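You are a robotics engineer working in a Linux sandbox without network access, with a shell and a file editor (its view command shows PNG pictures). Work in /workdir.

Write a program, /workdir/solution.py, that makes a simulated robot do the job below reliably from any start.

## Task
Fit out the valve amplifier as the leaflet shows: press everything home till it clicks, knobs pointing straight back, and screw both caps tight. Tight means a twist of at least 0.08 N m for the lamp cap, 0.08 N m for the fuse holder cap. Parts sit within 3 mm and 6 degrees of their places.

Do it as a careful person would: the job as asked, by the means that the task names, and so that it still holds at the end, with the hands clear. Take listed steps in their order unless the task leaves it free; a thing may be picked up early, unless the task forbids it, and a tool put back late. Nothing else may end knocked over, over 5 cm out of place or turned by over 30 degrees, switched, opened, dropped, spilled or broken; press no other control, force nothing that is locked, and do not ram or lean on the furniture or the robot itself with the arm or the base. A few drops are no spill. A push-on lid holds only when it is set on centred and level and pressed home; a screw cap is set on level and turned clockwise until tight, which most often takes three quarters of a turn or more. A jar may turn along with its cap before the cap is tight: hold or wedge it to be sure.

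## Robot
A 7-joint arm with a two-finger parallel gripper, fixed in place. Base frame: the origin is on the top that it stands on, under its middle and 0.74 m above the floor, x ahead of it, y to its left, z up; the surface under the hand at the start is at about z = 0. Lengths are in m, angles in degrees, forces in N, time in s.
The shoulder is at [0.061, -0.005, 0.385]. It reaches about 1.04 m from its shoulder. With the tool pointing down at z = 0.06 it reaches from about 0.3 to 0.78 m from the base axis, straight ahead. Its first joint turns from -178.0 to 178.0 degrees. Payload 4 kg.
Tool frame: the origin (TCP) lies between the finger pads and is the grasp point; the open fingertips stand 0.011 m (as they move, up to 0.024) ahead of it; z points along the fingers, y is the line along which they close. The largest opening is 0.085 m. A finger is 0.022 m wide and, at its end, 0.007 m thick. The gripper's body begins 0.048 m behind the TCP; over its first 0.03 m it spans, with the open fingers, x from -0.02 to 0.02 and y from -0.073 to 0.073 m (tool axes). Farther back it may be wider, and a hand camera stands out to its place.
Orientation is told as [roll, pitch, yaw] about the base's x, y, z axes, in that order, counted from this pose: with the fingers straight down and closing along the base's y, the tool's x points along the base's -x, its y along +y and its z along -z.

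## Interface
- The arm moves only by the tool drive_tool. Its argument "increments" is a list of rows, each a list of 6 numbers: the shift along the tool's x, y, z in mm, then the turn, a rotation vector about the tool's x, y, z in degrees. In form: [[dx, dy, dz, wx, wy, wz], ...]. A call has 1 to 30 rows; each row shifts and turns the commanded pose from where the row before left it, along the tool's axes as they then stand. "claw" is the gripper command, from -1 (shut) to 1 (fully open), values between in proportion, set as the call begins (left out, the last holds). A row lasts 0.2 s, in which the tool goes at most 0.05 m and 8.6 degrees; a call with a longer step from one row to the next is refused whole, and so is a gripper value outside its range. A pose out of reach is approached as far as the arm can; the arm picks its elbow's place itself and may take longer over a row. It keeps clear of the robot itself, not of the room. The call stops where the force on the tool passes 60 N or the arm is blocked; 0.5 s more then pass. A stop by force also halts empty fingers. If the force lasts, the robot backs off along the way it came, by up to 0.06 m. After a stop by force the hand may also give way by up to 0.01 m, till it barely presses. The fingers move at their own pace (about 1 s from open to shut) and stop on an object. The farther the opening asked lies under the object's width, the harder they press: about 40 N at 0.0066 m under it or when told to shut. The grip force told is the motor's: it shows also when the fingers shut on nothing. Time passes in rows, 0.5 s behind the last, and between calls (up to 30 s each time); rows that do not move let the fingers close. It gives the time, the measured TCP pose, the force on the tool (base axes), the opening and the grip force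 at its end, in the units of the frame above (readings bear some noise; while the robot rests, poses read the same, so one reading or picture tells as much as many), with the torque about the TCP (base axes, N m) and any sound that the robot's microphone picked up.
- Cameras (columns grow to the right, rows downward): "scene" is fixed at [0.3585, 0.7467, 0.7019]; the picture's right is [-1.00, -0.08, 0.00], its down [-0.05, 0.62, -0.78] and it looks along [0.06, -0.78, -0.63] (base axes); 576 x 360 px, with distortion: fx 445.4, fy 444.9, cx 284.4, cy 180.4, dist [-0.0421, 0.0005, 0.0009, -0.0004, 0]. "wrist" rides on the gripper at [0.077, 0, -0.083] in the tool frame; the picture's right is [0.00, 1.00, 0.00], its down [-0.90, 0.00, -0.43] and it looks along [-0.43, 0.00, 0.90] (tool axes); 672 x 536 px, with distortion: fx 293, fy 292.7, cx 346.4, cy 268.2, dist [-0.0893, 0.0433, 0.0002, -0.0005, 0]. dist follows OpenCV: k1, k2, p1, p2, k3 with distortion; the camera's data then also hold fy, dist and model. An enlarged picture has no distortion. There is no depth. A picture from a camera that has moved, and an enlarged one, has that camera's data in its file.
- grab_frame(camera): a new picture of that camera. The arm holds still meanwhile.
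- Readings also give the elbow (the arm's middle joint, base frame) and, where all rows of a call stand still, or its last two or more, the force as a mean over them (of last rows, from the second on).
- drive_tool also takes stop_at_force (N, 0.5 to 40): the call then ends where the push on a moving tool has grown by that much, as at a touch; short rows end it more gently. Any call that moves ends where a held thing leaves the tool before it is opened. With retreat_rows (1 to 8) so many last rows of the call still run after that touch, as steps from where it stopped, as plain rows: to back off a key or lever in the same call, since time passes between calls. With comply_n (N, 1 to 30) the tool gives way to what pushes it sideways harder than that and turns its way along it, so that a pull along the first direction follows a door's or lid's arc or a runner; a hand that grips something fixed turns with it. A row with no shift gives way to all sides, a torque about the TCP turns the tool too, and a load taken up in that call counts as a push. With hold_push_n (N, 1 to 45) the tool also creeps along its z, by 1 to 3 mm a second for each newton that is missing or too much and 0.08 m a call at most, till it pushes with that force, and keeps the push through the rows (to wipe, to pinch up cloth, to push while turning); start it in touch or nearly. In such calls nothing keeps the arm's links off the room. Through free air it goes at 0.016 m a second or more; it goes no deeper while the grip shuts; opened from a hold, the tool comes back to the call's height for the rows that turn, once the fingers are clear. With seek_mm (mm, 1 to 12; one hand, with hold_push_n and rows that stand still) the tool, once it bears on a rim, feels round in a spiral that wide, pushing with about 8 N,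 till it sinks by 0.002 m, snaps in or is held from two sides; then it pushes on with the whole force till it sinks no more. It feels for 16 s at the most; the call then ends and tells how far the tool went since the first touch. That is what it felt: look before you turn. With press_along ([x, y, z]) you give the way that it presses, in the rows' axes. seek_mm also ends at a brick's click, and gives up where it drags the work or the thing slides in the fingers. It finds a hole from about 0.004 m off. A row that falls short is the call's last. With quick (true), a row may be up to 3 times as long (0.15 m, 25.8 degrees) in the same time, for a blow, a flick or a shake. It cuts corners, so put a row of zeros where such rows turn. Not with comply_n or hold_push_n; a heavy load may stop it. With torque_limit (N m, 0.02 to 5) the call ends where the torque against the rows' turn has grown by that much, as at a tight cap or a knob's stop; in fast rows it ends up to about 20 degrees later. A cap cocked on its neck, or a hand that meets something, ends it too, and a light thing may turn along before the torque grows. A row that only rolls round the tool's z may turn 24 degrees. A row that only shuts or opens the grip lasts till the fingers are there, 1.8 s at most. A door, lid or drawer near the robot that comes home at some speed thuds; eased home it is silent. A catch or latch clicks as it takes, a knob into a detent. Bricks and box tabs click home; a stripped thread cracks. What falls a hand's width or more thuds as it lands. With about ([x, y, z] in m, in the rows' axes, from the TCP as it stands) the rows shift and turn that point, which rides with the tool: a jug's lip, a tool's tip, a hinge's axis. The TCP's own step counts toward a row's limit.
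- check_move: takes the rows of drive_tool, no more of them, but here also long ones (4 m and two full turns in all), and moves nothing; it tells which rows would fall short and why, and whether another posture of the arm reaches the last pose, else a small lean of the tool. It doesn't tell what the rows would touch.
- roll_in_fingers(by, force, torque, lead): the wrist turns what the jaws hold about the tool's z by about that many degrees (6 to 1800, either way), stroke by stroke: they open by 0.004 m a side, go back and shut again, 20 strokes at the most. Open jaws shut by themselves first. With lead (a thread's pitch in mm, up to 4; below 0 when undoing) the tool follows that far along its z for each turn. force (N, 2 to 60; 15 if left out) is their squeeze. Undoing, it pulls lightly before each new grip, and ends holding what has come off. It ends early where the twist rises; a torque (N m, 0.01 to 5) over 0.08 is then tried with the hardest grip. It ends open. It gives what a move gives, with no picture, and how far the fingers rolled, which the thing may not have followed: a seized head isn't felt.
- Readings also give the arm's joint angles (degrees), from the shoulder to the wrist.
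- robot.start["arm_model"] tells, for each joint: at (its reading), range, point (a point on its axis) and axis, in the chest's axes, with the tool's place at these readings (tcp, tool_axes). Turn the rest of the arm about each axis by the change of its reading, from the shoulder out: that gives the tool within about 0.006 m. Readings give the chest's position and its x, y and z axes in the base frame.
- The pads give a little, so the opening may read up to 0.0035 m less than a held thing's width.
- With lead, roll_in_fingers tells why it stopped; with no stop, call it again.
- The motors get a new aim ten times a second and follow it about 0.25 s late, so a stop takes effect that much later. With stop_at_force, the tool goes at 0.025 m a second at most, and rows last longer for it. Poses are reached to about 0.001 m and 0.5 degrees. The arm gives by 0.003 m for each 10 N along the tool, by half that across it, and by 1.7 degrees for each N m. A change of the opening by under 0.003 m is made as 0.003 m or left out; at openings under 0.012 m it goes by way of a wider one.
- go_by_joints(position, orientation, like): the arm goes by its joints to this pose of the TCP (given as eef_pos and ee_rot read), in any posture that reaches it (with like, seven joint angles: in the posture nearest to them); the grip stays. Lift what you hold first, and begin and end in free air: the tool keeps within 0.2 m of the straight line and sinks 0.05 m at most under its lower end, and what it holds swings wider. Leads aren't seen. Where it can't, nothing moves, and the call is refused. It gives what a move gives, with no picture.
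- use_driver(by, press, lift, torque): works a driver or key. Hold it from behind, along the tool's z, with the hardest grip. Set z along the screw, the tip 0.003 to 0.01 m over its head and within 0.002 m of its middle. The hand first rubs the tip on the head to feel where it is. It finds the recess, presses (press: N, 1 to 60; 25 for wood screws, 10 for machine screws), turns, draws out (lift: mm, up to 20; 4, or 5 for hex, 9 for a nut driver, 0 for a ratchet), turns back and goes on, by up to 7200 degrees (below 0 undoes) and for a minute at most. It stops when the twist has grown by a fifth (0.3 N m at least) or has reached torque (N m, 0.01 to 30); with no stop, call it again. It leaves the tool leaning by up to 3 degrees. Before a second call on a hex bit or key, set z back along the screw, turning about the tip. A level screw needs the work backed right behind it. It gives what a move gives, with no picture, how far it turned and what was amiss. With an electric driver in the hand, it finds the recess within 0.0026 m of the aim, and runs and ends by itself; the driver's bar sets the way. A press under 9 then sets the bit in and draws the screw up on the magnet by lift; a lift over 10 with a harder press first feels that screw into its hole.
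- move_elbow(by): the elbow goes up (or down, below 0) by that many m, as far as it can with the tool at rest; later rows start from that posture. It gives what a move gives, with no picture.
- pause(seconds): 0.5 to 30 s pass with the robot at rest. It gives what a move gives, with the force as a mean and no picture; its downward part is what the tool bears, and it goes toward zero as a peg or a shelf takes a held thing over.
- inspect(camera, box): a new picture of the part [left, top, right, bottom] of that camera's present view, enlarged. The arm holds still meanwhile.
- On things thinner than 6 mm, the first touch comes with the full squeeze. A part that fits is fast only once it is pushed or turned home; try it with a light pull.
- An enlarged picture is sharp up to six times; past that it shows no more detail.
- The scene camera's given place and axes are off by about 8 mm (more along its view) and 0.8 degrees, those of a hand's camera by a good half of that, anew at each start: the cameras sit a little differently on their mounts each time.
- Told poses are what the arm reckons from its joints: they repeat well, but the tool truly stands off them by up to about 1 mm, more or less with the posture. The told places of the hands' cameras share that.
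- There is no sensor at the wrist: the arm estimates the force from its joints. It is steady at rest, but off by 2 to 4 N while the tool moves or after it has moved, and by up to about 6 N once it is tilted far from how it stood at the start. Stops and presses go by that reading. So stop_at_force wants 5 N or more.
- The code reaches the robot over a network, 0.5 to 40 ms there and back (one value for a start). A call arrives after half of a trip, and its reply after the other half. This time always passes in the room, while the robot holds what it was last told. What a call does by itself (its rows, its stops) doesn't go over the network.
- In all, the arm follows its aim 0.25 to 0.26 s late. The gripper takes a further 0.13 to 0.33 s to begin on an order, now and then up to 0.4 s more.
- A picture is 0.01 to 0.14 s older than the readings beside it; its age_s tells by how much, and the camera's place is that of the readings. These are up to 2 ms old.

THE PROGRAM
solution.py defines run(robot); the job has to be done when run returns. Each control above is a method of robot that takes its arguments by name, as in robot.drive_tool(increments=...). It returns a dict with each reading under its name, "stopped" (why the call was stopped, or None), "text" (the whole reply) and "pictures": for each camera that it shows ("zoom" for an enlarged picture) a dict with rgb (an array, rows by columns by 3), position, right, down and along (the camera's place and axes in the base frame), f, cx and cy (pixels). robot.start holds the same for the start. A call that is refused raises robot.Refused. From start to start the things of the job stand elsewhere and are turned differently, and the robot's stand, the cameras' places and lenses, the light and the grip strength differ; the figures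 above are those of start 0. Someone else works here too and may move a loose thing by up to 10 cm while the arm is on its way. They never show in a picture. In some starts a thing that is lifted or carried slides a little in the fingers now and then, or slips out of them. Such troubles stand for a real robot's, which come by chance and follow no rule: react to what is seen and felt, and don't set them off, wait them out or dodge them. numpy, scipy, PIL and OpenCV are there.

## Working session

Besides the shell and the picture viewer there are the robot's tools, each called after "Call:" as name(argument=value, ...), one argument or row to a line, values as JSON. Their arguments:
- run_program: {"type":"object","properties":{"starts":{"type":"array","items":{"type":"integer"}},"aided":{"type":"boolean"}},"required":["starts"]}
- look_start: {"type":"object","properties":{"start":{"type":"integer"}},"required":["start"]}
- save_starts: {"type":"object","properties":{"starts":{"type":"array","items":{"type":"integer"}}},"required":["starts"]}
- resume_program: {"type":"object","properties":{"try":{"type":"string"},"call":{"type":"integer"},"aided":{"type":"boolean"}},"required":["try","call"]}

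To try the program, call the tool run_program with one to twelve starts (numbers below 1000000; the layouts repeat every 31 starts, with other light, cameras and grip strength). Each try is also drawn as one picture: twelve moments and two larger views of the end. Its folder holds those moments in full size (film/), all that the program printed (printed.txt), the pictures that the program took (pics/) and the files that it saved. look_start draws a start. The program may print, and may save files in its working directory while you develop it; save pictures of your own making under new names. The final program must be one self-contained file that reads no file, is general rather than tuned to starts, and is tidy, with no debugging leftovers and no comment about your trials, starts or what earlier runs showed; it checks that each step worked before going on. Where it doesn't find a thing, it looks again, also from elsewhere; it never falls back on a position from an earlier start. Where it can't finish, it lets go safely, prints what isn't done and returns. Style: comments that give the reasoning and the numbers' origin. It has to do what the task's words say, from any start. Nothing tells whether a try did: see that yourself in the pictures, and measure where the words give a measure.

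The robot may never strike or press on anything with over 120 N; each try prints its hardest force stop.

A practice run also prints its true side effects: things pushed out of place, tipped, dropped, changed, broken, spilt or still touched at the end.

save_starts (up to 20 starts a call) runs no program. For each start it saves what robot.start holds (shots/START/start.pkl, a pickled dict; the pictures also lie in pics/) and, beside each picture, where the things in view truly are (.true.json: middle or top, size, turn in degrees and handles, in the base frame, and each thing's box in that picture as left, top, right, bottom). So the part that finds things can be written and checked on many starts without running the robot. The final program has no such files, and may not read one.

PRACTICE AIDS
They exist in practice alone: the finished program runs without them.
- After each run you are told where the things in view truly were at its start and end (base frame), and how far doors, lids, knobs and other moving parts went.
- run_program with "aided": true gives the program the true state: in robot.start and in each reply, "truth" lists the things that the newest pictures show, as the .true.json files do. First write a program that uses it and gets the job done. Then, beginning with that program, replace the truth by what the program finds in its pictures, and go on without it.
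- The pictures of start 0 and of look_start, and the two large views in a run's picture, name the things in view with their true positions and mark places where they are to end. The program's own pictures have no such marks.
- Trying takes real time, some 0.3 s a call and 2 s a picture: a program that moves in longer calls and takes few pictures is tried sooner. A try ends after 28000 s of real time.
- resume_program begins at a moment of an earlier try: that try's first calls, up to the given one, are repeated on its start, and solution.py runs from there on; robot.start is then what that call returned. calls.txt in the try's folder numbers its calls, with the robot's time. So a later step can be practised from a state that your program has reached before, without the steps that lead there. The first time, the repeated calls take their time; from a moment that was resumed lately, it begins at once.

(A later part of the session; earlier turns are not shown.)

```bash
cd /workdir; ls; wc -l src/* dev/*.py; cat build.sh
```

```text
build.sh
dev
pics
runs
shots
solution.py
src
start0
view
   143 src/10_geometry.py
   125 src/20_robot.py
   107 src/25_pictures.py
   168 src/30_things.py
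    99 src/35_parts.py
   215 src/40_vision.py
   101 src/50_arm.py
    63 src/55_bench.py
   201 src/57_finding.py
    99 src/60_motion.py
   188 src/65_grips.py
    54 src/70_survey.py
    29 dev/ba.py
    49 dev/ba2.py
    87 dev/base0.py
    13 dev/bn.py
    16 dev/d1.py
    32 dev/d2.py
    14 dev/data.py
    17 dev/e1.py
    20 dev/e2.py
    40 dev/e3.py
    48 dev/e4.py
    26 dev/e5.py
    57 dev/exp.py
    25 dev/p1.py
    17 dev/plate.py
    45 dev/prof.py
    34 dev/rect.py
    16 dev/sheet.py
  1563 dev/sol.py
    26 dev/sv.py
    13 dev/t.py
    31 dev/tools.py
    36 dev/views29.py
  3817 total
#!/bin/bash
cd /workdir; cat src/*.py > dev/sol.py; [ "$1" = "-n" ] || cat src/*.py "$@" > solution.py
```

```bash
cd /workdir; cat src/00* src/10_geometry.py src/20_robot.py src/25_pictures.py
```

```text
import contextlib
import functools
import itertools
from dataclasses import dataclass, field

import cv2
import numpy as np
from scipy.spatial.transform import Rotation

MM = 1e-3
X, Y, UP = np.eye(3)
POINTING_DOWN = np.diag([-1.0, 1.0, -1.0])  # the tool's axes at roll = pitch = yaw = 0


class Trouble(Exception):
    """A step did not work out; the caller may look again and retry."""


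# --------------------------------------------------------------------------------------
# Geometry. Lengths are in m and angles in degrees, save in tables marked as mm.
# --------------------------------------------------------------------------------------

def dot(a, b):
    return np.einsum("...i,...i->...", a, b)


def norm(v):
    return np.sqrt(dot(v, v))


def unit(v):
    v = np.asarray(v, float)
    return v / np.maximum(norm(v), 1e-12)[..., None]


def apply(rot, v):
    return np.einsum("...ij,...j->...i", rot, v)


def turn(rotvec):
    """Rotation matrices for rotation vectors, in any array shape."""
    rotvec = np.array(rotvec, float)
    flat = Rotation.from_rotvec(rotvec.reshape(-1, 3), degrees=True).as_matrix()
    return flat.reshape(rotvec.shape + (3,))


def about(axis, angle):
    """Rotation matrices about one unit axis, for an array of angles."""
    angle = np.radians(angle)[..., None, None]
    cross = np.cross(np.eye(3), axis)
    return np.eye(3) + np.sin(angle) * cross + (1 - np.cos(angle)) * (cross @ cross)


def rotvec_of(rot):
    return Rotation.from_matrix(rot).as_rotvec(degrees=True)


def heading(angle):
    a = np.radians(angle)
    return np.stack([np.cos(a), np.sin(a), 0 * a], -1)


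def bearing(v):
    v = np.asarray(v)
    return np.degrees(np.arctan2(v[..., 1], v[..., 0]))


def wrap(angle):
    return (angle + 180) % 360 - 180


def angle_between(a, b):
    return np.degrees(np.arccos(np.clip(dot(unit(a), unit(b)), -1, 1)))


def frame_along(axis):
    """Axes whose z is `axis`; x and y stay as near the base's as a plain tilt leaves them."""
    side = np.cross(UP, axis)
    side = np.where(norm(side)[..., None] < 1e-9, X, side)
    return turn(unit(side) * angle_between(UP, axis)[..., None])


def grid(*axes):
    """All combinations of the given values, one flat array for each argument."""
    return [a.ravel() for a in np.meshgrid(*[np.asarray(a, float) for a in axes], indexing="ij")]


class Pose:
    """A place and its axes, or an array of them."""

    def __init__(self, pos=(0, 0, 0), rot=np.eye(3)):
        pos, rot = np.asarray(pos, float), np.asarray(rot, float)
        shape = np.broadcast_shapes(pos.shape[:-1], rot.shape[:-2])
        self.pos = np.broadcast_to(pos, shape + (3,))
        self.rot = np.broadcast_to(rot, shape + (3, 3))

    def __matmul__(self, other):
        return Pose(self.pos + apply(self.rot, other.pos), self.rot @ other.rot)

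    def __getitem__(self, index):
        return Pose(self.pos[index], self.rot[index])

    def __len__(self):
        return len(self.pos)

    @property
    def axis(self):
        return self.rot[..., 2]

    @property
    def yaw(self):
        return bearing(self.rot[..., 0])

    def inverse(self):
        back = np.swapaxes(self.rot, -1, -2)
        return Pose(-apply(back, self.pos), back)

    def shifted(self, by):
        return Pose(self.pos + by, self.rot)

    def turned(self, rot, pivot):
        return Pose(pivot + apply(rot, self.pos - pivot), rot @ self.rot)

    def place(self, points):
        """Points given in these axes, in the outer ones (for an array of poses: pose by point)."""
        points = np.asarray(points, float)
        pos = self.pos if points.ndim == 1 else self.pos[..., None, :]
        return points @ np.swapaxes(self.rot, -1, -2) + pos

    def local(self, points):
        return (points - self.pos) @ self.rot

    def toward(self, other, share):
        """Poses at these shares of the straight way to another pose."""
        share = np.asarray(share, float)[..., None]
        return Pose(self.pos + share * (other.pos - self.pos),
                    self.rot @ turn(share * rotvec_of(self.rot.T @ other.rot)))


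def level_pose(x, y, z, yaw):
    return Pose(np.stack(np.broadcast_arrays(x, y, z), -1), about(UP, yaw))


# --------------------------------------------------------------------------------------
# The arm's links and the hand's shape
# --------------------------------------------------------------------------------------

# Link lengths and sideways offsets follow from the joint axes in robot.start["arm_model"].
SHOULDER = np.array([0.060, 0.0, 0.385])
UPPER_ARM, FOREARM, WRIST_TO_TCP = 0.4208, 0.3143, 0.3098
SHOULDER_ASIDE, ELBOW_ASIDE = -0.0118, 0.0128
# The joints' ranges, less some room for corrections. The elbow (joint 4, 145 degrees) keeps
# the wrist 0.245 m from the shoulder, so places near the base need a leaning tool.
JOINT_LIMIT = np.array([165, 118, 165, 142, 160, 110, 165])


def tool_pose(q):
    """The tool's pose at these joint angles."""
    q = np.moveaxis(np.asarray(q, float), -1, 0)
    shoulder = about(UP, q[0]) @ about(Y, q[1])
    upper = shoulder @ about(UP, -q[2])
    fore = upper @ about(Y, q[3])
    rot = fore @ about(UP, -q[4]) @ about(Y, q[5]) @ about(UP, 180 - q[6])
    return Pose(SHOULDER + SHOULDER_ASIDE * shoulder[..., 1] + upper @ [0, ELBOW_ASIDE, UPPER_ARM]
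                + FOREARM * fore[..., 2] + WRIST_TO_TCP * rot[..., 2], rot)


def all_postures(tool, swivels):
    """Joint angles for tool poses: (pose, choice, joint), with joint 3 at each of `swivels` and
    the wrist bent either way; and how awkward each is (infinite where it is out of range)."""
    wrist = (tool.pos - WRIST_TO_TCP * tool.axis - SHOULDER)[..., None, :]
    s3, c3 = np.sin(np.radians(swivels)), np.cos(np.radians(swivels))
    # The wrist's distance from the shoulder is a * cos(q4) + b * sin(q4) + a constant.
    a, b = 2 * UPPER_ARM * FOREARM, -2 * SHOULDER_ASIDE * FOREARM * s3
    rest = (dot(wrist, wrist) - UPPER_ARM ** 2 - FOREARM ** 2 - SHOULDER_ASIDE ** 2
            - ELBOW_ASIDE ** 2 - 2 * SHOULDER_ASIDE * ELBOW_ASIDE * c3)
    q4 = np.arctan2(b, a) + np.arccos(np.clip(rest / np.hypot(a, b), -1, 1))
    ahead = FOREARM * np.sin(q4) * c3 + ELBOW_ASIDE * s3
    aside = SHOULDER_ASIDE + ELBOW_ASIDE * c3 - FOREARM * np.sin(q4) * s3
    out = np.sqrt(np.maximum(dot(wrist[..., :2], wrist[..., :2]) - aside ** 2, 0))
    q1 = bearing(wrist) - np.degrees(np.arctan2(aside, out))
    q2 = np.degrees(np.arctan2(out, wrist[..., 2])
                    - np.arctan2(ahead, UPPER_ARM + FOREARM * np.cos(q4)))
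    q3, q4 = swivels + 0 * q4, np.degrees(q4)
    fore = about(UP, q1) @ about(Y, q2) @ about(UP, -q3) @ about(Y, q4)
    m = np.swapaxes(fore, -1, -2) @ tool.rot[..., None, :, :]
    q5, q6 = -bearing(m[..., 2]), angle_between(m[..., 2], UP)
    q7 = 180 - np.degrees(np.arctan2(m[..., 2, 1], -m[..., 2, 0]))
    q = wrap(np.concatenate([np.stack([q1, q2, q3, q4, q5, q6, q7], -1),
                             np.stack([q1, q2, q3, q4, q5 + 180, -q6, q7 + 180], -1)], -2))
    # A straight wrist is harmless while joint 6 can still pitch the tool (joint 5 near 0).
    nimble = np.hypot(np.sin(np.radians(q[..., 5])), 0.4 * np.cos(np.radians(q[..., 4])))
    room = JOINT_LIMIT - np.abs(q)
    cost = ((q[..., 2] / 40) ** 2 + (q[..., 4] / 110) ** 2 + 4 * np.maximum(0, 0.4 - nimble)
            + (np.maximum(0, 1 - room[..., 3:] / [6, 25, 25, 25]) ** 2).sum(-1))
    fine = (room > 0).all(-1) & (q[..., 3] > 15) & (nimble > 0.2) & (np.tile(out, 2) > 0.05)
    return q, np.where(fine, cost, np.inf)


def posture(tool, near=None):
    """The handiest joint angles for tool poses, and their cost; `near` favours like angles."""
    q, cost = all_postures(tool, np.array([0, 5, -5, 11, -11, 19, -19, 29, -29, 41, -41, 55, -55.]))
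    if near is not None:
        cost = cost + norm(q - near) / 60
    best = cost.argmin(-1)[..., None]
    return (np.take_along_axis(q, best[..., None], -2)[..., 0, :],
            np.take_along_axis(cost, best, -1)[..., 0])


def tip_reach(width):
    """How far the fingertips stand ahead of the TCP: they swing on links 57.5 mm long, which
    gives the 11 mm (open) to 24 mm (nearly shut) that the robot's description names."""
    return np.sqrt(0.0575 ** 2 - (width / 2 - 0.0057) ** 2) - 0.033


def hand_blocks(width):
    """The hand as convex blocks: (corners in the tool's frame, spacing of test points).
    Sizes in mm, from the robot's description and from pictures of the hand."""
    gap, tip = width / 2 / MM, tip_reach(width) / MM
    swing = np.arcsin(37 / 57.5) - np.arcsin((gap - 5.7) / 57.5)
    knuckle_y, knuckle_z = 30.6 + 31.8 * np.cos(swing - 0.13), -83.5 + 31.8 * np.sin(swing - 0.13)
    finger = [  # two cross-sections each: (half width in x, least y, greatest y, z); spacing
        ((11, gap, gap + 7, tip), (11, gap, gap + 7.5, tip - 11), 3.7),
        ((11, gap, gap + 12, tip - 11), (11, gap, gap + 15, tip - 34), 6),
        ((14, gap, gap + 17, tip - 34), (14, gap + 2, gap + 31, tip - 46), 8),
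        ((20, gap + 1, gap + 14, tip - 41), (20, 6, 22, -78), 11),
        ((14, gap + 18, gap + 31, tip - 48), (14, knuckle_y - 7, knuckle_y + 9, knuckle_z - 6), 11)]
    blocks = []
    for (near, far, spacing), side in itertools.product(finger, (1, -1)):
        blocks.append(([(x * half, side * y, z) for half, low, high, z in (near, far)
                        for y in (low, high) for x in (-1, 1)], spacing))
    for (xs, ys, zs), spacing in [
            (((-20, 20), (-42, 42), (-62, -90)), 13),     # palm
            (((-36, 36), (-38, 38), (-80, -140)), 16),    # the gripper's round base
            (((-54, -36), (-16, 16), (-84, -120)), 12),   # plug opposite the camera
            (((36, 66), (-8, 8), (-88, -118)), 14),       # camera's bracket
            (((62, 99), (-15, 15), (-76, -113)), 12),     # camera
            (((36, 76), (-47, 47), (-140, -182)), 20)]:   # housing on the wrist
        blocks.append(([(x, y, z) for z in zs for y in ys for x in xs], spacing))
    return [(np.array(corners, float) * MM, spacing * MM) for corners, spacing in blocks]


def clustered(balls, size=20):
    """Balls (x, y, z, radius) in compact groups of equal size, by halving again and again."""
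    if len(balls) <= size:
        return np.resize(balls, (1, size, 4))
    balls = balls[balls[:, np.ptp(balls[:, :3], axis=0).argmax()].argsort()]
    half = size * -(-len(balls) // (2 * size))
    return np.concatenate([clustered(balls[:half], size), clustered(balls[half:], size)])


@functools.lru_cache(64)
def hand_balls(width):
    """Groups of balls that cover the hand and the wrist, for tests of clearance.
    Coarser blocks get larger balls, so that nothing slips through between them."""
    balls = []
    for corners, spacing in hand_blocks(width):
        cube = corners.reshape(2, 2, 2, 3)
        counts = [int(np.ceil(norm(np.diff(cube, axis=k)).max() / spacing)) + 1 for k in range(3)]
        shares = np.stack(grid(*[np.linspace(0, 1, n) for n in counts]), -1)
        shares = shares[((shares == 0) | (shares == 1)).any(1)]
        weights = [np.stack([1 - s, s], -1) for s in shares.T]
        points = np.einsum("na,nb,nc,abcd->nd", *weights, cube)
        balls.append(np.c_[points, np.full(len(points), max(0, spacing - 4 * MM) / 4)])
    wrist = [(0, 0, -z, 0.048) for z in np.arange(0.16, 0.28, 0.025)] + [(0, 0, -WRIST_TO_TCP, 0.075)]
    return np.concatenate([clustered(np.vstack(balls)), clustered(np.array(wrist))])


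# --------------------------------------------------------------------------------------
# Pictures
# --------------------------------------------------------------------------------------

# The wrist camera as it is told, in the tool's frame (columns: right, down, along).
CAMERA_MOUNT = Pose([0.077, 0, -0.083], about(Y, -25.47) @ about(UP, 90))

# Colours are judged after the chassis's cream plate has been balanced to PLATE_RGB. A hue is
# 100 * log(red / green) and 100 * log(blue / green); shade moves it along the line given here.
PLATE_RGB = np.array([175, 170, 137])
HUES = {"grey": ((-7, 4), (5, -12)), "brass": ((10, -62), (38, -160)), "rust": ((40, -42), (55, -65)),
        "red": ((75, 0), (170, 0)), "bench": ((13, -32), (40, -88)), "rack": ((18, -19), (33, -48)),
        "felt": ((-19, -22), (-45, -17)), "cloth": ((-21, 24), (-65, 70)),
        "maroon": ((28, 0), (55, -15)), "plate": ((3, -24), (8, -32))}
GREY, BRASS, RUST, RED, WOOD, BLACK = range(6)  # a picture's tints; wood is bench or rack
HUE_RANGE = 170


@functools.cache
def hue_table():
    """For each hue, how far it is grey, brass, rust, red and wood (0 to 1)."""
    steps = np.arange(-HUE_RANGE, HUE_RANGE + 1)
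    hues = np.stack(np.meshgrid(steps, steps, indexing="ij"), -1)[:, :, None]
    start, end = np.moveaxis(np.array(list(HUES.values()), float), 1, 0)
    share = np.clip(dot(hues - start, end - start) / dot(end - start, end - start), 0, 1)
    likeness = np.exp(-norm(hues - start - share[..., None] * (end - start)) / 3)
    likeness /= likeness.sum(-1, keepdims=True)
    return np.dstack([likeness[..., :WOOD], likeness[..., WOOD:WOOD + 2].sum(-1)]).astype(np.float32)


def sample(image, px):
    """Bilinear samples of an image at pixel places of any array shape; 0 outside it."""
    flat = px.reshape(-1, 2).astype(np.float32)
    padded = np.zeros((-(-max(len(flat), 1) // 256) * 256, 2), np.float32)
    padded[:len(flat)] = flat
    values = cv2.remap(image, padded.reshape(-1, 256, 2), None, cv2.INTER_LINEAR)
    return values.reshape(len(padded), -1)[:len(flat)].reshape(px.shape[:-1] + image.shape[2:])


@dataclass
class Calibration:
    mount_error: Pose = field(default_factory=Pose)  # takes the told camera pose to the true one
    plate_rgb: tuple = tuple(PLATE_RGB)              # the plate's colour in today's light


class Picture:
    """A picture from the wrist camera, taken with the fingers `width` apart."""

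    def __init__(self, data, calibration, width):
        self.rgb, self.calibration = np.asarray(data["rgb"]), calibration
        axes = np.stack([data["right"], data["down"], data["along"]], -1)
        self.told = Pose(data["position"], Rotation.from_matrix(axes).as_matrix())
        self.tool = self.told @ CAMERA_MOUNT.inverse()
        self.pose = self.told @ calibration.mount_error
        self.focal = np.array([data["f"], data.get("fy", data["f"])])
        self.centre = np.array([data["cx"], data["cy"]]) - 0.5  # told from the pixels' corners
        self.dist = np.array(data.get("dist", np.zeros(5)), float)
        self.size = np.array(self.rgb.shape[1::-1])
        hand = self.covered([self.tool.place(corners) for corners, _ in hand_blocks(width)[:12]], 3 * MM)
        self.open = np.pad(255 * (1 - hand)[4:-4, 4:-4], 4)
        tone = self.tone()
        dx, dy = (cv2.Sobel(tone, -1, *order, scale=1 / 8) for order in ((1, 0), (0, 1)))
        self.tensor = np.dstack([dot(dx, dx), dot(dx, dy), dot(dy, dy)])
        self.grain = max(float(np.median(np.sqrt(self.tensor[..., 0] + self.tensor[..., 2]))), 0.03)

    def tone(self):
        """The square root of the brightness, which evens out edges in shade and in glare."""
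        return cv2.GaussianBlur(np.sqrt(self.rgb.astype(np.float32)), (0, 0), 0.7)

    def tints(self):
        """For each pixel, how grey, brass, rust, red, wood and black it is (0 to 255)."""
        rgb = cv2.GaussianBlur(self.rgb.astype(np.float32), (0, 0), 0.8)
        rgb *= PLATE_RGB / self.calibration.plate_rgb
        logs = 100 * np.log(rgb + 5)  # the 5 keeps grain from colouring dark places
        red, blue = (np.clip(logs[..., k] - logs[..., 1], -HUE_RANGE, HUE_RANGE).round().astype(int)
                     for k in (0, 2))
        tints = hue_table()[red + HUE_RANGE, blue + HUE_RANGE]
        black = tints[..., GREY] * np.clip((85 - rgb[..., 1]) / 30, 0, 1)
        return (255 * np.dstack([tints, black])).astype(np.uint8)

    def project(self, points, pose=None):
        local = (pose or self.pose).local(points)
        xy = np.clip(local[..., :2] / np.maximum(local[..., 2:], 1e-3), -3, 3)
        if self.dist.any():
            k1, k2, p1, p2 = self.dist[:4]
            r2 = np.minimum(dot(xy, xy), 3)[..., None]
            xy = xy * (1 + k1 * r2 + k2 * r2 ** 2 + 2 * (xy @ [p2, p1])[..., None]) + r2 * [p2, p1]
        return xy * self.focal + self.centre

    def pixel_size(self, point):
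        return self.pose.local(point)[..., 2] / self.focal[0]

    def covered(self, bodies, margin):
        """Which pixels show one of these convex bodies, each given by its corners."""
        mask = np.zeros(self.rgb.shape[:2], np.uint8)
        for corners in bodies:
            points = (corners[:, None] + margin * np.vstack([np.eye(3), -np.eye(3)])).reshape(-1, 3)
            px = self.project(points[self.pose.local(points)[:, 2] > 5 * MM])
            if len(px) > 2:
                cv2.fillConvexPoly(mask, cv2.convexHull(px.round().astype(np.int32)), 1)
        return mask

    def shows(self, px):
        return sample(self.open, px) == 255

cat: 'src/00*': No such file or directory
```

```bash
cd /workdir; cat src/30_things.py src/35_parts.py
```

```text
# --------------------------------------------------------------------------------------
# Solids, for tests of clearance and of sight
# --------------------------------------------------------------------------------------

def outside(*gaps):
    """Signed distance from the gaps to a solid's faces along its own axes."""
    return (np.sqrt(sum(np.maximum(gap, 0) ** 2 for gap in gaps))
            + np.minimum(functools.reduce(np.maximum, gaps), 0))


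def coordinates(pose, points):
    """The x, y and z of points in a pose's axes, as three arrays."""
    local = pose.rot.T @ points.reshape(-1, 3).T - (pose.pos @ pose.rot)[:, None]
    return local.reshape((3,) + points.shape[:-1])


class Box:
    def __init__(self, frame, low, high):
        """`low` and `high` are opposite corners in the frame's axes, in mm."""
        low, high = np.array(low) * MM, np.array(high) * MM
        self.pose, self.half = frame @ Pose((low + high) / 2), (high - low) / 2
        self.top = self.pose.pos[2] + self.half[2]

    def distance(self, points):
        return outside(*(np.abs(c) - half for c, half in zip(coordinates(self.pose, points), self.half)))

    def corners(self):
        return self.pose.place(np.stack(grid(*[(-1, 1)] * 3), -1) * self.half)


class Rod:
    def __init__(self, frame, x, y, radius, low, high):
        """A cylinder along the frame's z, in mm."""
        self.pose = frame @ Pose(np.array([x, y, (low + high) / 2]) * MM)
        self.half = np.array([radius, (high - low) / 2]) * MM

    def distance(self, points):
        x, y, z = coordinates(self.pose, points)
        return outside(np.sqrt(x * x + y * y) - self.half[0], np.abs(z) - self.half[1])

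    def corners(self):
        around, end = grid(range(0, 360, 30), (-1, 1))
        return self.pose.place(self.half[0] * heading(around) + np.outer(end, UP) * self.half[1])


class Turned:
    def __init__(self, frame, radii, heights):
        """A shape turned about the frame's z, in mm. Its distances are rough but right in sign."""
        self.pose, self.radii, self.heights = frame, radii * MM, heights * MM

    def distance(self, points):
        (x, y, z), half = coordinates(self.pose, points), self.heights[-1] / 2
        return outside(np.hypot(x, y) - np.interp(z, self.heights, self.radii), np.abs(z - half) - half)


def distance_to(solids, points):
    return functools.reduce(np.minimum, (solid.distance(points) for solid in solids),
                            np.full(points.shape[:-1], np.inf))


def clearance(solids, poses, groups, enough=15 * MM, hopeless=-np.inf):
    """The least gap between the solids and groups of balls that ride with each of the poses.
    Gaps above `enough` or below `hopeless` are not worked out exactly."""
    gaps = np.full(len(poses), enough)
    if not len(poses):
        return gaps
    middles = groups[..., :3].mean(1)
    spans = (norm(groups[..., :3] - middles[:, None]) + groups[..., 3]).max(1)
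    middles, centre = poses.place(middles), poses.pos.mean(0)
    low, high = middles.min(0), middles.max(0)  # of each group over all poses
    for solid in sorted(solids, key=lambda solid: solid.distance(centre)):
        near = np.flatnonzero(solid.distance((low + high) / 2) - norm(high - low) / 2 - spans < enough)
        open_poses = np.flatnonzero(gaps > hopeless)
        if len(near) and len(open_poses):
            rough = solid.distance(middles[open_poses[:, None], near])
            gaps[open_poses] = np.minimum(gaps[open_poses], (rough + spans[near]).min(1))
            pose, group = np.nonzero(rough - spans[near] < gaps[open_poses, None])
            pose, group = open_poses[pose], near[group]
            exact = solid.distance(poses[pose].place(groups[group, :, :3])) - groups[group, :, 3]
            np.minimum.at(gaps, pose, exact.min(1))
    return gaps


def in_sight(solids, points, eye):
    """Whether no solid stands between the points and the eye. Low things hide only what is close."""
    steps = np.array([2.5, 4, 6, 9, 13, 18, 24, 31, 40, 50, 62, 76]) * MM
    way = points[:, None] + unit(eye - points)[:, None] * steps[:, None]
    middle = way.reshape(-1, 3).mean(0)
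    span = norm(way - middle).max()
    return distance_to([s for s in solids if s.distance(middle) < span], way).min(1) > -0.3 * MM


# --------------------------------------------------------------------------------------
# The things of the job. All sizes are in mm, measured in pictures from several sides.
# --------------------------------------------------------------------------------------

def ring(x, y, z, radius, spacing):
    """Points and tangents of a level circle, given in mm."""
    out = heading(np.linspace(0, 360, max(12, int(2 * np.pi * radius / spacing)), endpoint=False))
    return (np.array([x, y, z]) + radius * out) * MM, np.cross(UP, out)


def rectangle(x, y, z, length, width, spacing):
    """Points and tangents of a level rectangle about (x, y), given in mm."""
    points, tangents = [], []
    for along, across, run, off in ((X, Y, length, width), (Y, X, width, length)):
        steps = np.linspace(2 - run / 2, run / 2 - 2, max(2, int(run / spacing)))[:, None]
        for side in (-1, 1):
            points.append(np.array([x, y, z]) + steps * along + side * off / 2 * across)
            tangents.append(np.tile(along, (len(steps), 1)))
    return np.vstack(points) * MM, np.vstack(tangents)


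def joined(edges):
    return tuple(np.vstack(column) for column in zip(*edges))


@dataclass(eq=False)
class Fixture:
    """Something that stands on the bench and holds parts. Its frame lies on the bench top."""
    name: str
    top: float    # height of its main face
    size: tuple   # length and width
    edges: tuple  # points and tangents of the edges that pictures show
    boxes: list = field(default_factory=list)  # (low corner, high corner)
    rods: list = field(default_factory=list)   # (x, y, radius, bottom, top)

    def slabs(self, pose):
        x, y = np.array(self.size) / 2
        return [Box(pose, *box) for box in [((-x, -y, 0), (x, y, self.top))] + self.boxes]

    def solids(self, pose):
        return self.slabs(pose) + [Rod(pose, *rod) for rod in self.rods]


# The chassis: x runs from the GAIN end to the FUSE end, y to the back (the transformers' side).
SHAFTS = [(-155 + 44 * i, -68) for i in range(6)]
PREAMP_SOCKETS = [(-150, -2), (-95, -2), (-40, -2)]
BIG_SOCKETS = [(25, -2), (87, -2), (150, -2)]
LAMP_HOLDER, FUSE_HOLDER = (115, -68), (162, -68)
CHASSIS = Fixture(
    "chassis", 52, (380, 200),
    joined([rectangle(0, 0, 52, 372, 192, 5)]
           + [ring(*at, *zr, 3) for at in PREAMP_SOCKETS for zr in ((52, 16.4), (70, 11.8))]
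           + [ring(*at, *zr, 3) for at in BIG_SOCKETS for zr in ((52, 20), (64.4, 16), (62.8, 10.4))]
           + [ring(*at, 63.6, 3, 2) for at in SHAFTS]
           + [ring(*LAMP_HOLDER, *zr, 3) for zr in ((58, 11), (66, 8), (64.8, 5.2))]
           + [ring(*FUSE_HOLDER, *zr, 3) for zr in ((52, 10.5), (68, 10.5), (76, 7))]
           + [ring(-60, 68, 101.6, 16.4, 3)]
           + [ring(x, y, 52.5, 3, 2) for x in (-180, 180) for y in (-90, 90)]),
    boxes=[((-18, 47, 52), (48, 94, 108)), ((85, 44, 52), (165, 96, 114))],
    rods=([(*at, 12.3, 52, 70) for at in PREAMP_SOCKETS] + [(*at, 16, 52, 64.5) for at in BIG_SOCKETS]
          + [(*at, 3, 52, 65) for at in SHAFTS] + [(-60, 68, 16.5, 52, 102)]
          + [(*LAMP_HOLDER, 11, 52, 58), (*LAMP_HOLDER, 8, 52, 66),
             (*FUSE_HOLDER, 10.5, 52, 68), (*FUSE_HOLDER, 7, 52, 76)]))

# The felt tray, with a drilled block for the fuse and the bulb at its front.
FUSE_HOLE, BULB_HOLE = (30, -72), (70, -72)
TRAY = Fixture("tray", 8, (196, 186),
               joined([rectangle(0, 0, 8, 192, 182, 4), rectangle(50, -72, 18, 76, 28, 3)]),
               boxes=[((12, -86, 8), (88, -58, 18))])

# The wooden rack for the valves, with the small holes at its front.
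SMALL_HOLES = [(x, -32) for x in (-60, 0, 60)]
LARGE_HOLES = [(x, 30) for x in (-60, 0, 60)]
RACK = Fixture("rack", 20, (176, 124), rectangle(0, 0, 20, 176, 124, 3))


@dataclass(eq=False)
class Kind:
    """A kind of part. All are turned shapes; a part's frame has its origin at the foot (the end
    that goes in) and z toward the top. A knob's x is its pointer."""
    name: str
    profile: list  # (radius, height) from the foot to the top
    rims: list     # (radius, height) of the circles that show as edges
    bands: list    # (tint, from height, to height)

    def __post_init__(self):
        self.radii, self.heights = np.array(self.profile, float).T
        self.length, self.radius = self.heights[-1], self.radii.max()
        self.spacing = self.radius / 5
        self.rim_edges = joined([ring(0, 0, z, r, self.spacing) for r, z in self.rims])
        # Points along the closed profile, with their normals: radius, height, outward, upward.
        corners, contour = np.array([(0, 0), *self.profile, (0, self.length)], float), []
        for a, b in zip(corners, corners[1:]):
            count = int(np.ceil(norm(b - a) / self.spacing))
            contour += [(*(a + (b - a) * (k + 0.5) / count), *(unit(b - a)[::-1] * [1, -1]))
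                        for k in range(count)]
        self.contour = np.array(contour)
        skin = []  # points and normals all over the surface, and the band that each is in
        for r, z, outward, upward in self.contour:
            points = ring(0, 0, z, r, self.spacing)[0]
            band = next((k for k, (_, low, high) in enumerate(self.bands) if low <= z <= high), -1)
            skin.append((points, unit(points * [1, 1, 0]) * outward + UP * upward,
                         np.full((len(points), 1), band)))
        self.skin = joined(skin)
        levels = np.unique(np.r_[self.heights, np.arange(0, self.length, 7)])
        self.hull = np.vstack([ring(0, 0, z, self.radius_at(z - 1e-6, z + 1e-6), 7)[0] for z in levels])
        self.balls = clustered(np.c_[self.hull, np.zeros(len(self.hull))])

    def radius_at(self, *heights):
        return np.max([np.interp(z, self.heights, self.radii, 0, 0) for z in heights], 0)

    def solids(self, pose):
        """Cylinders that enclose the part, one from each step of the profile to the next."""
        steps = [0, *self.heights[1:][np.diff(self.heights) == 0], self.length]
        return [Rod(pose, 0, 0, self.radius_at(*np.linspace(low + 0.1, high - 0.1, 9)), low, high)
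                for low, high in zip(steps, steps[1:])]

    def shape(self, pose=Pose()):
        return Turned(pose, self.radii, self.heights)

    def edges(self, eye):
        """Points and tangents of the rims, and of the two flanks as an eye there sees them."""
        r, z, outward, upward = self.contour[self.contour[:, 2] > 0.3].T
        facing = (r - upward / outward * (eye[2] / MM - z)) / max(norm(eye[:2]) / MM, 1e-3)
        r, z, outward, upward, facing = (a[np.abs(facing) < 0.9, None]
                                         for a in (r, z, outward, upward, facing))
        sides = [heading(bearing(eye) + way * np.degrees(np.arccos(facing[:, 0]))) for way in (1, -1)]
        return joined([self.rim_edges] + [((r * side + z * UP) * MM, outward * UP - upward * side)
                                          for side in sides])


def valve(name, length):
    """The large valves differ only in length and in the colour of the base."""
    return functools.partial(
        Kind, name, [(9.8, 0), (9.8, 11), (16, 11), (16, 32), (14.2, 32), (14.2, length - 9),
                     (10, length - 3), (2, length)],
        [(16, 11.5), (16, 31.5), (12.6, 38.3), (12.6, length - 17.8)])


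KNOB = Kind("knob", [(12.2, 0), (12.2, 2.5), (10.3, 2.5), (10.1, 18)],
            [(12.2, 1.2), (10, 18)], [(BLACK, 0, 18)])
FUSE = Kind("fuse", [(3.15, 0), (3.15, 32)],
            [(3.15, 0), (3.15, 6), (3.15, 26), (3.15, 32)], [(GREY, 0, 32)])
BULB = Kind("bulb", [(4.6, 0), (4.6, 13.5), (5, 13.5), (5.3, 15.5), (5.3, 21.5), (4.2, 25), (1.5, 26.5)],
            [(4.6, 0), (4.7, 13.5)], [(BRASS, 0, 13), (GREY, 14, 26.5)])
FUSE_CAP = Kind("fuse cap", [(10.4, 0), (10.4, 20.4)],
                [(10.4, 0), (7.3, 0), (10.2, 20.4)], [(BLACK, 0, 20.4)])
LAMP_CAP = Kind("lamp cap", [(11.3, 0), (11.3, 22), (10.2, 22), (10, 24.5), (7.2, 28), (2, 30)],
                [(11.3, 0), (8.3, 0), (10.8, 22)], [(GREY, 0, 21), (RED, 22.5, 30)])
PREAMP = Kind("preamp valve", [(6.4, 0), (6.4, 7), (10.3, 7), (10.3, 47), (7.3, 52.3), (1.5, 55)],
              [(10, 7), (9, 14.5), (9, 37)], [(GREY, 12, 55)])
SHIELD = Kind("shield", [(14.4, 0), (14.4, 62)], [(14.4, 0), (14.4, 62), (6, 62)], [(GREY, 0, 62)])
POWER = valve("power valve", 81)([(BLACK, 11, 32), (GREY, 36, 81)])
RECTIFIER = valve("rectifier", 91)([(RUST, 11, 32), (GREY, 36, 91)])


@dataclass(eq=False)
class Part:
    kind: Kind
    pose: Pose
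    fitted: bool = False

    @property
    def middle(self):
        return self.pose.place([0, 0, self.kind.length / 2 * MM])

    @property
    def top(self):
        return self.pose.place([0, 0, self.kind.length * MM])

    @property
    def lying(self):
        return abs(self.pose.axis[2]) < 0.7
```

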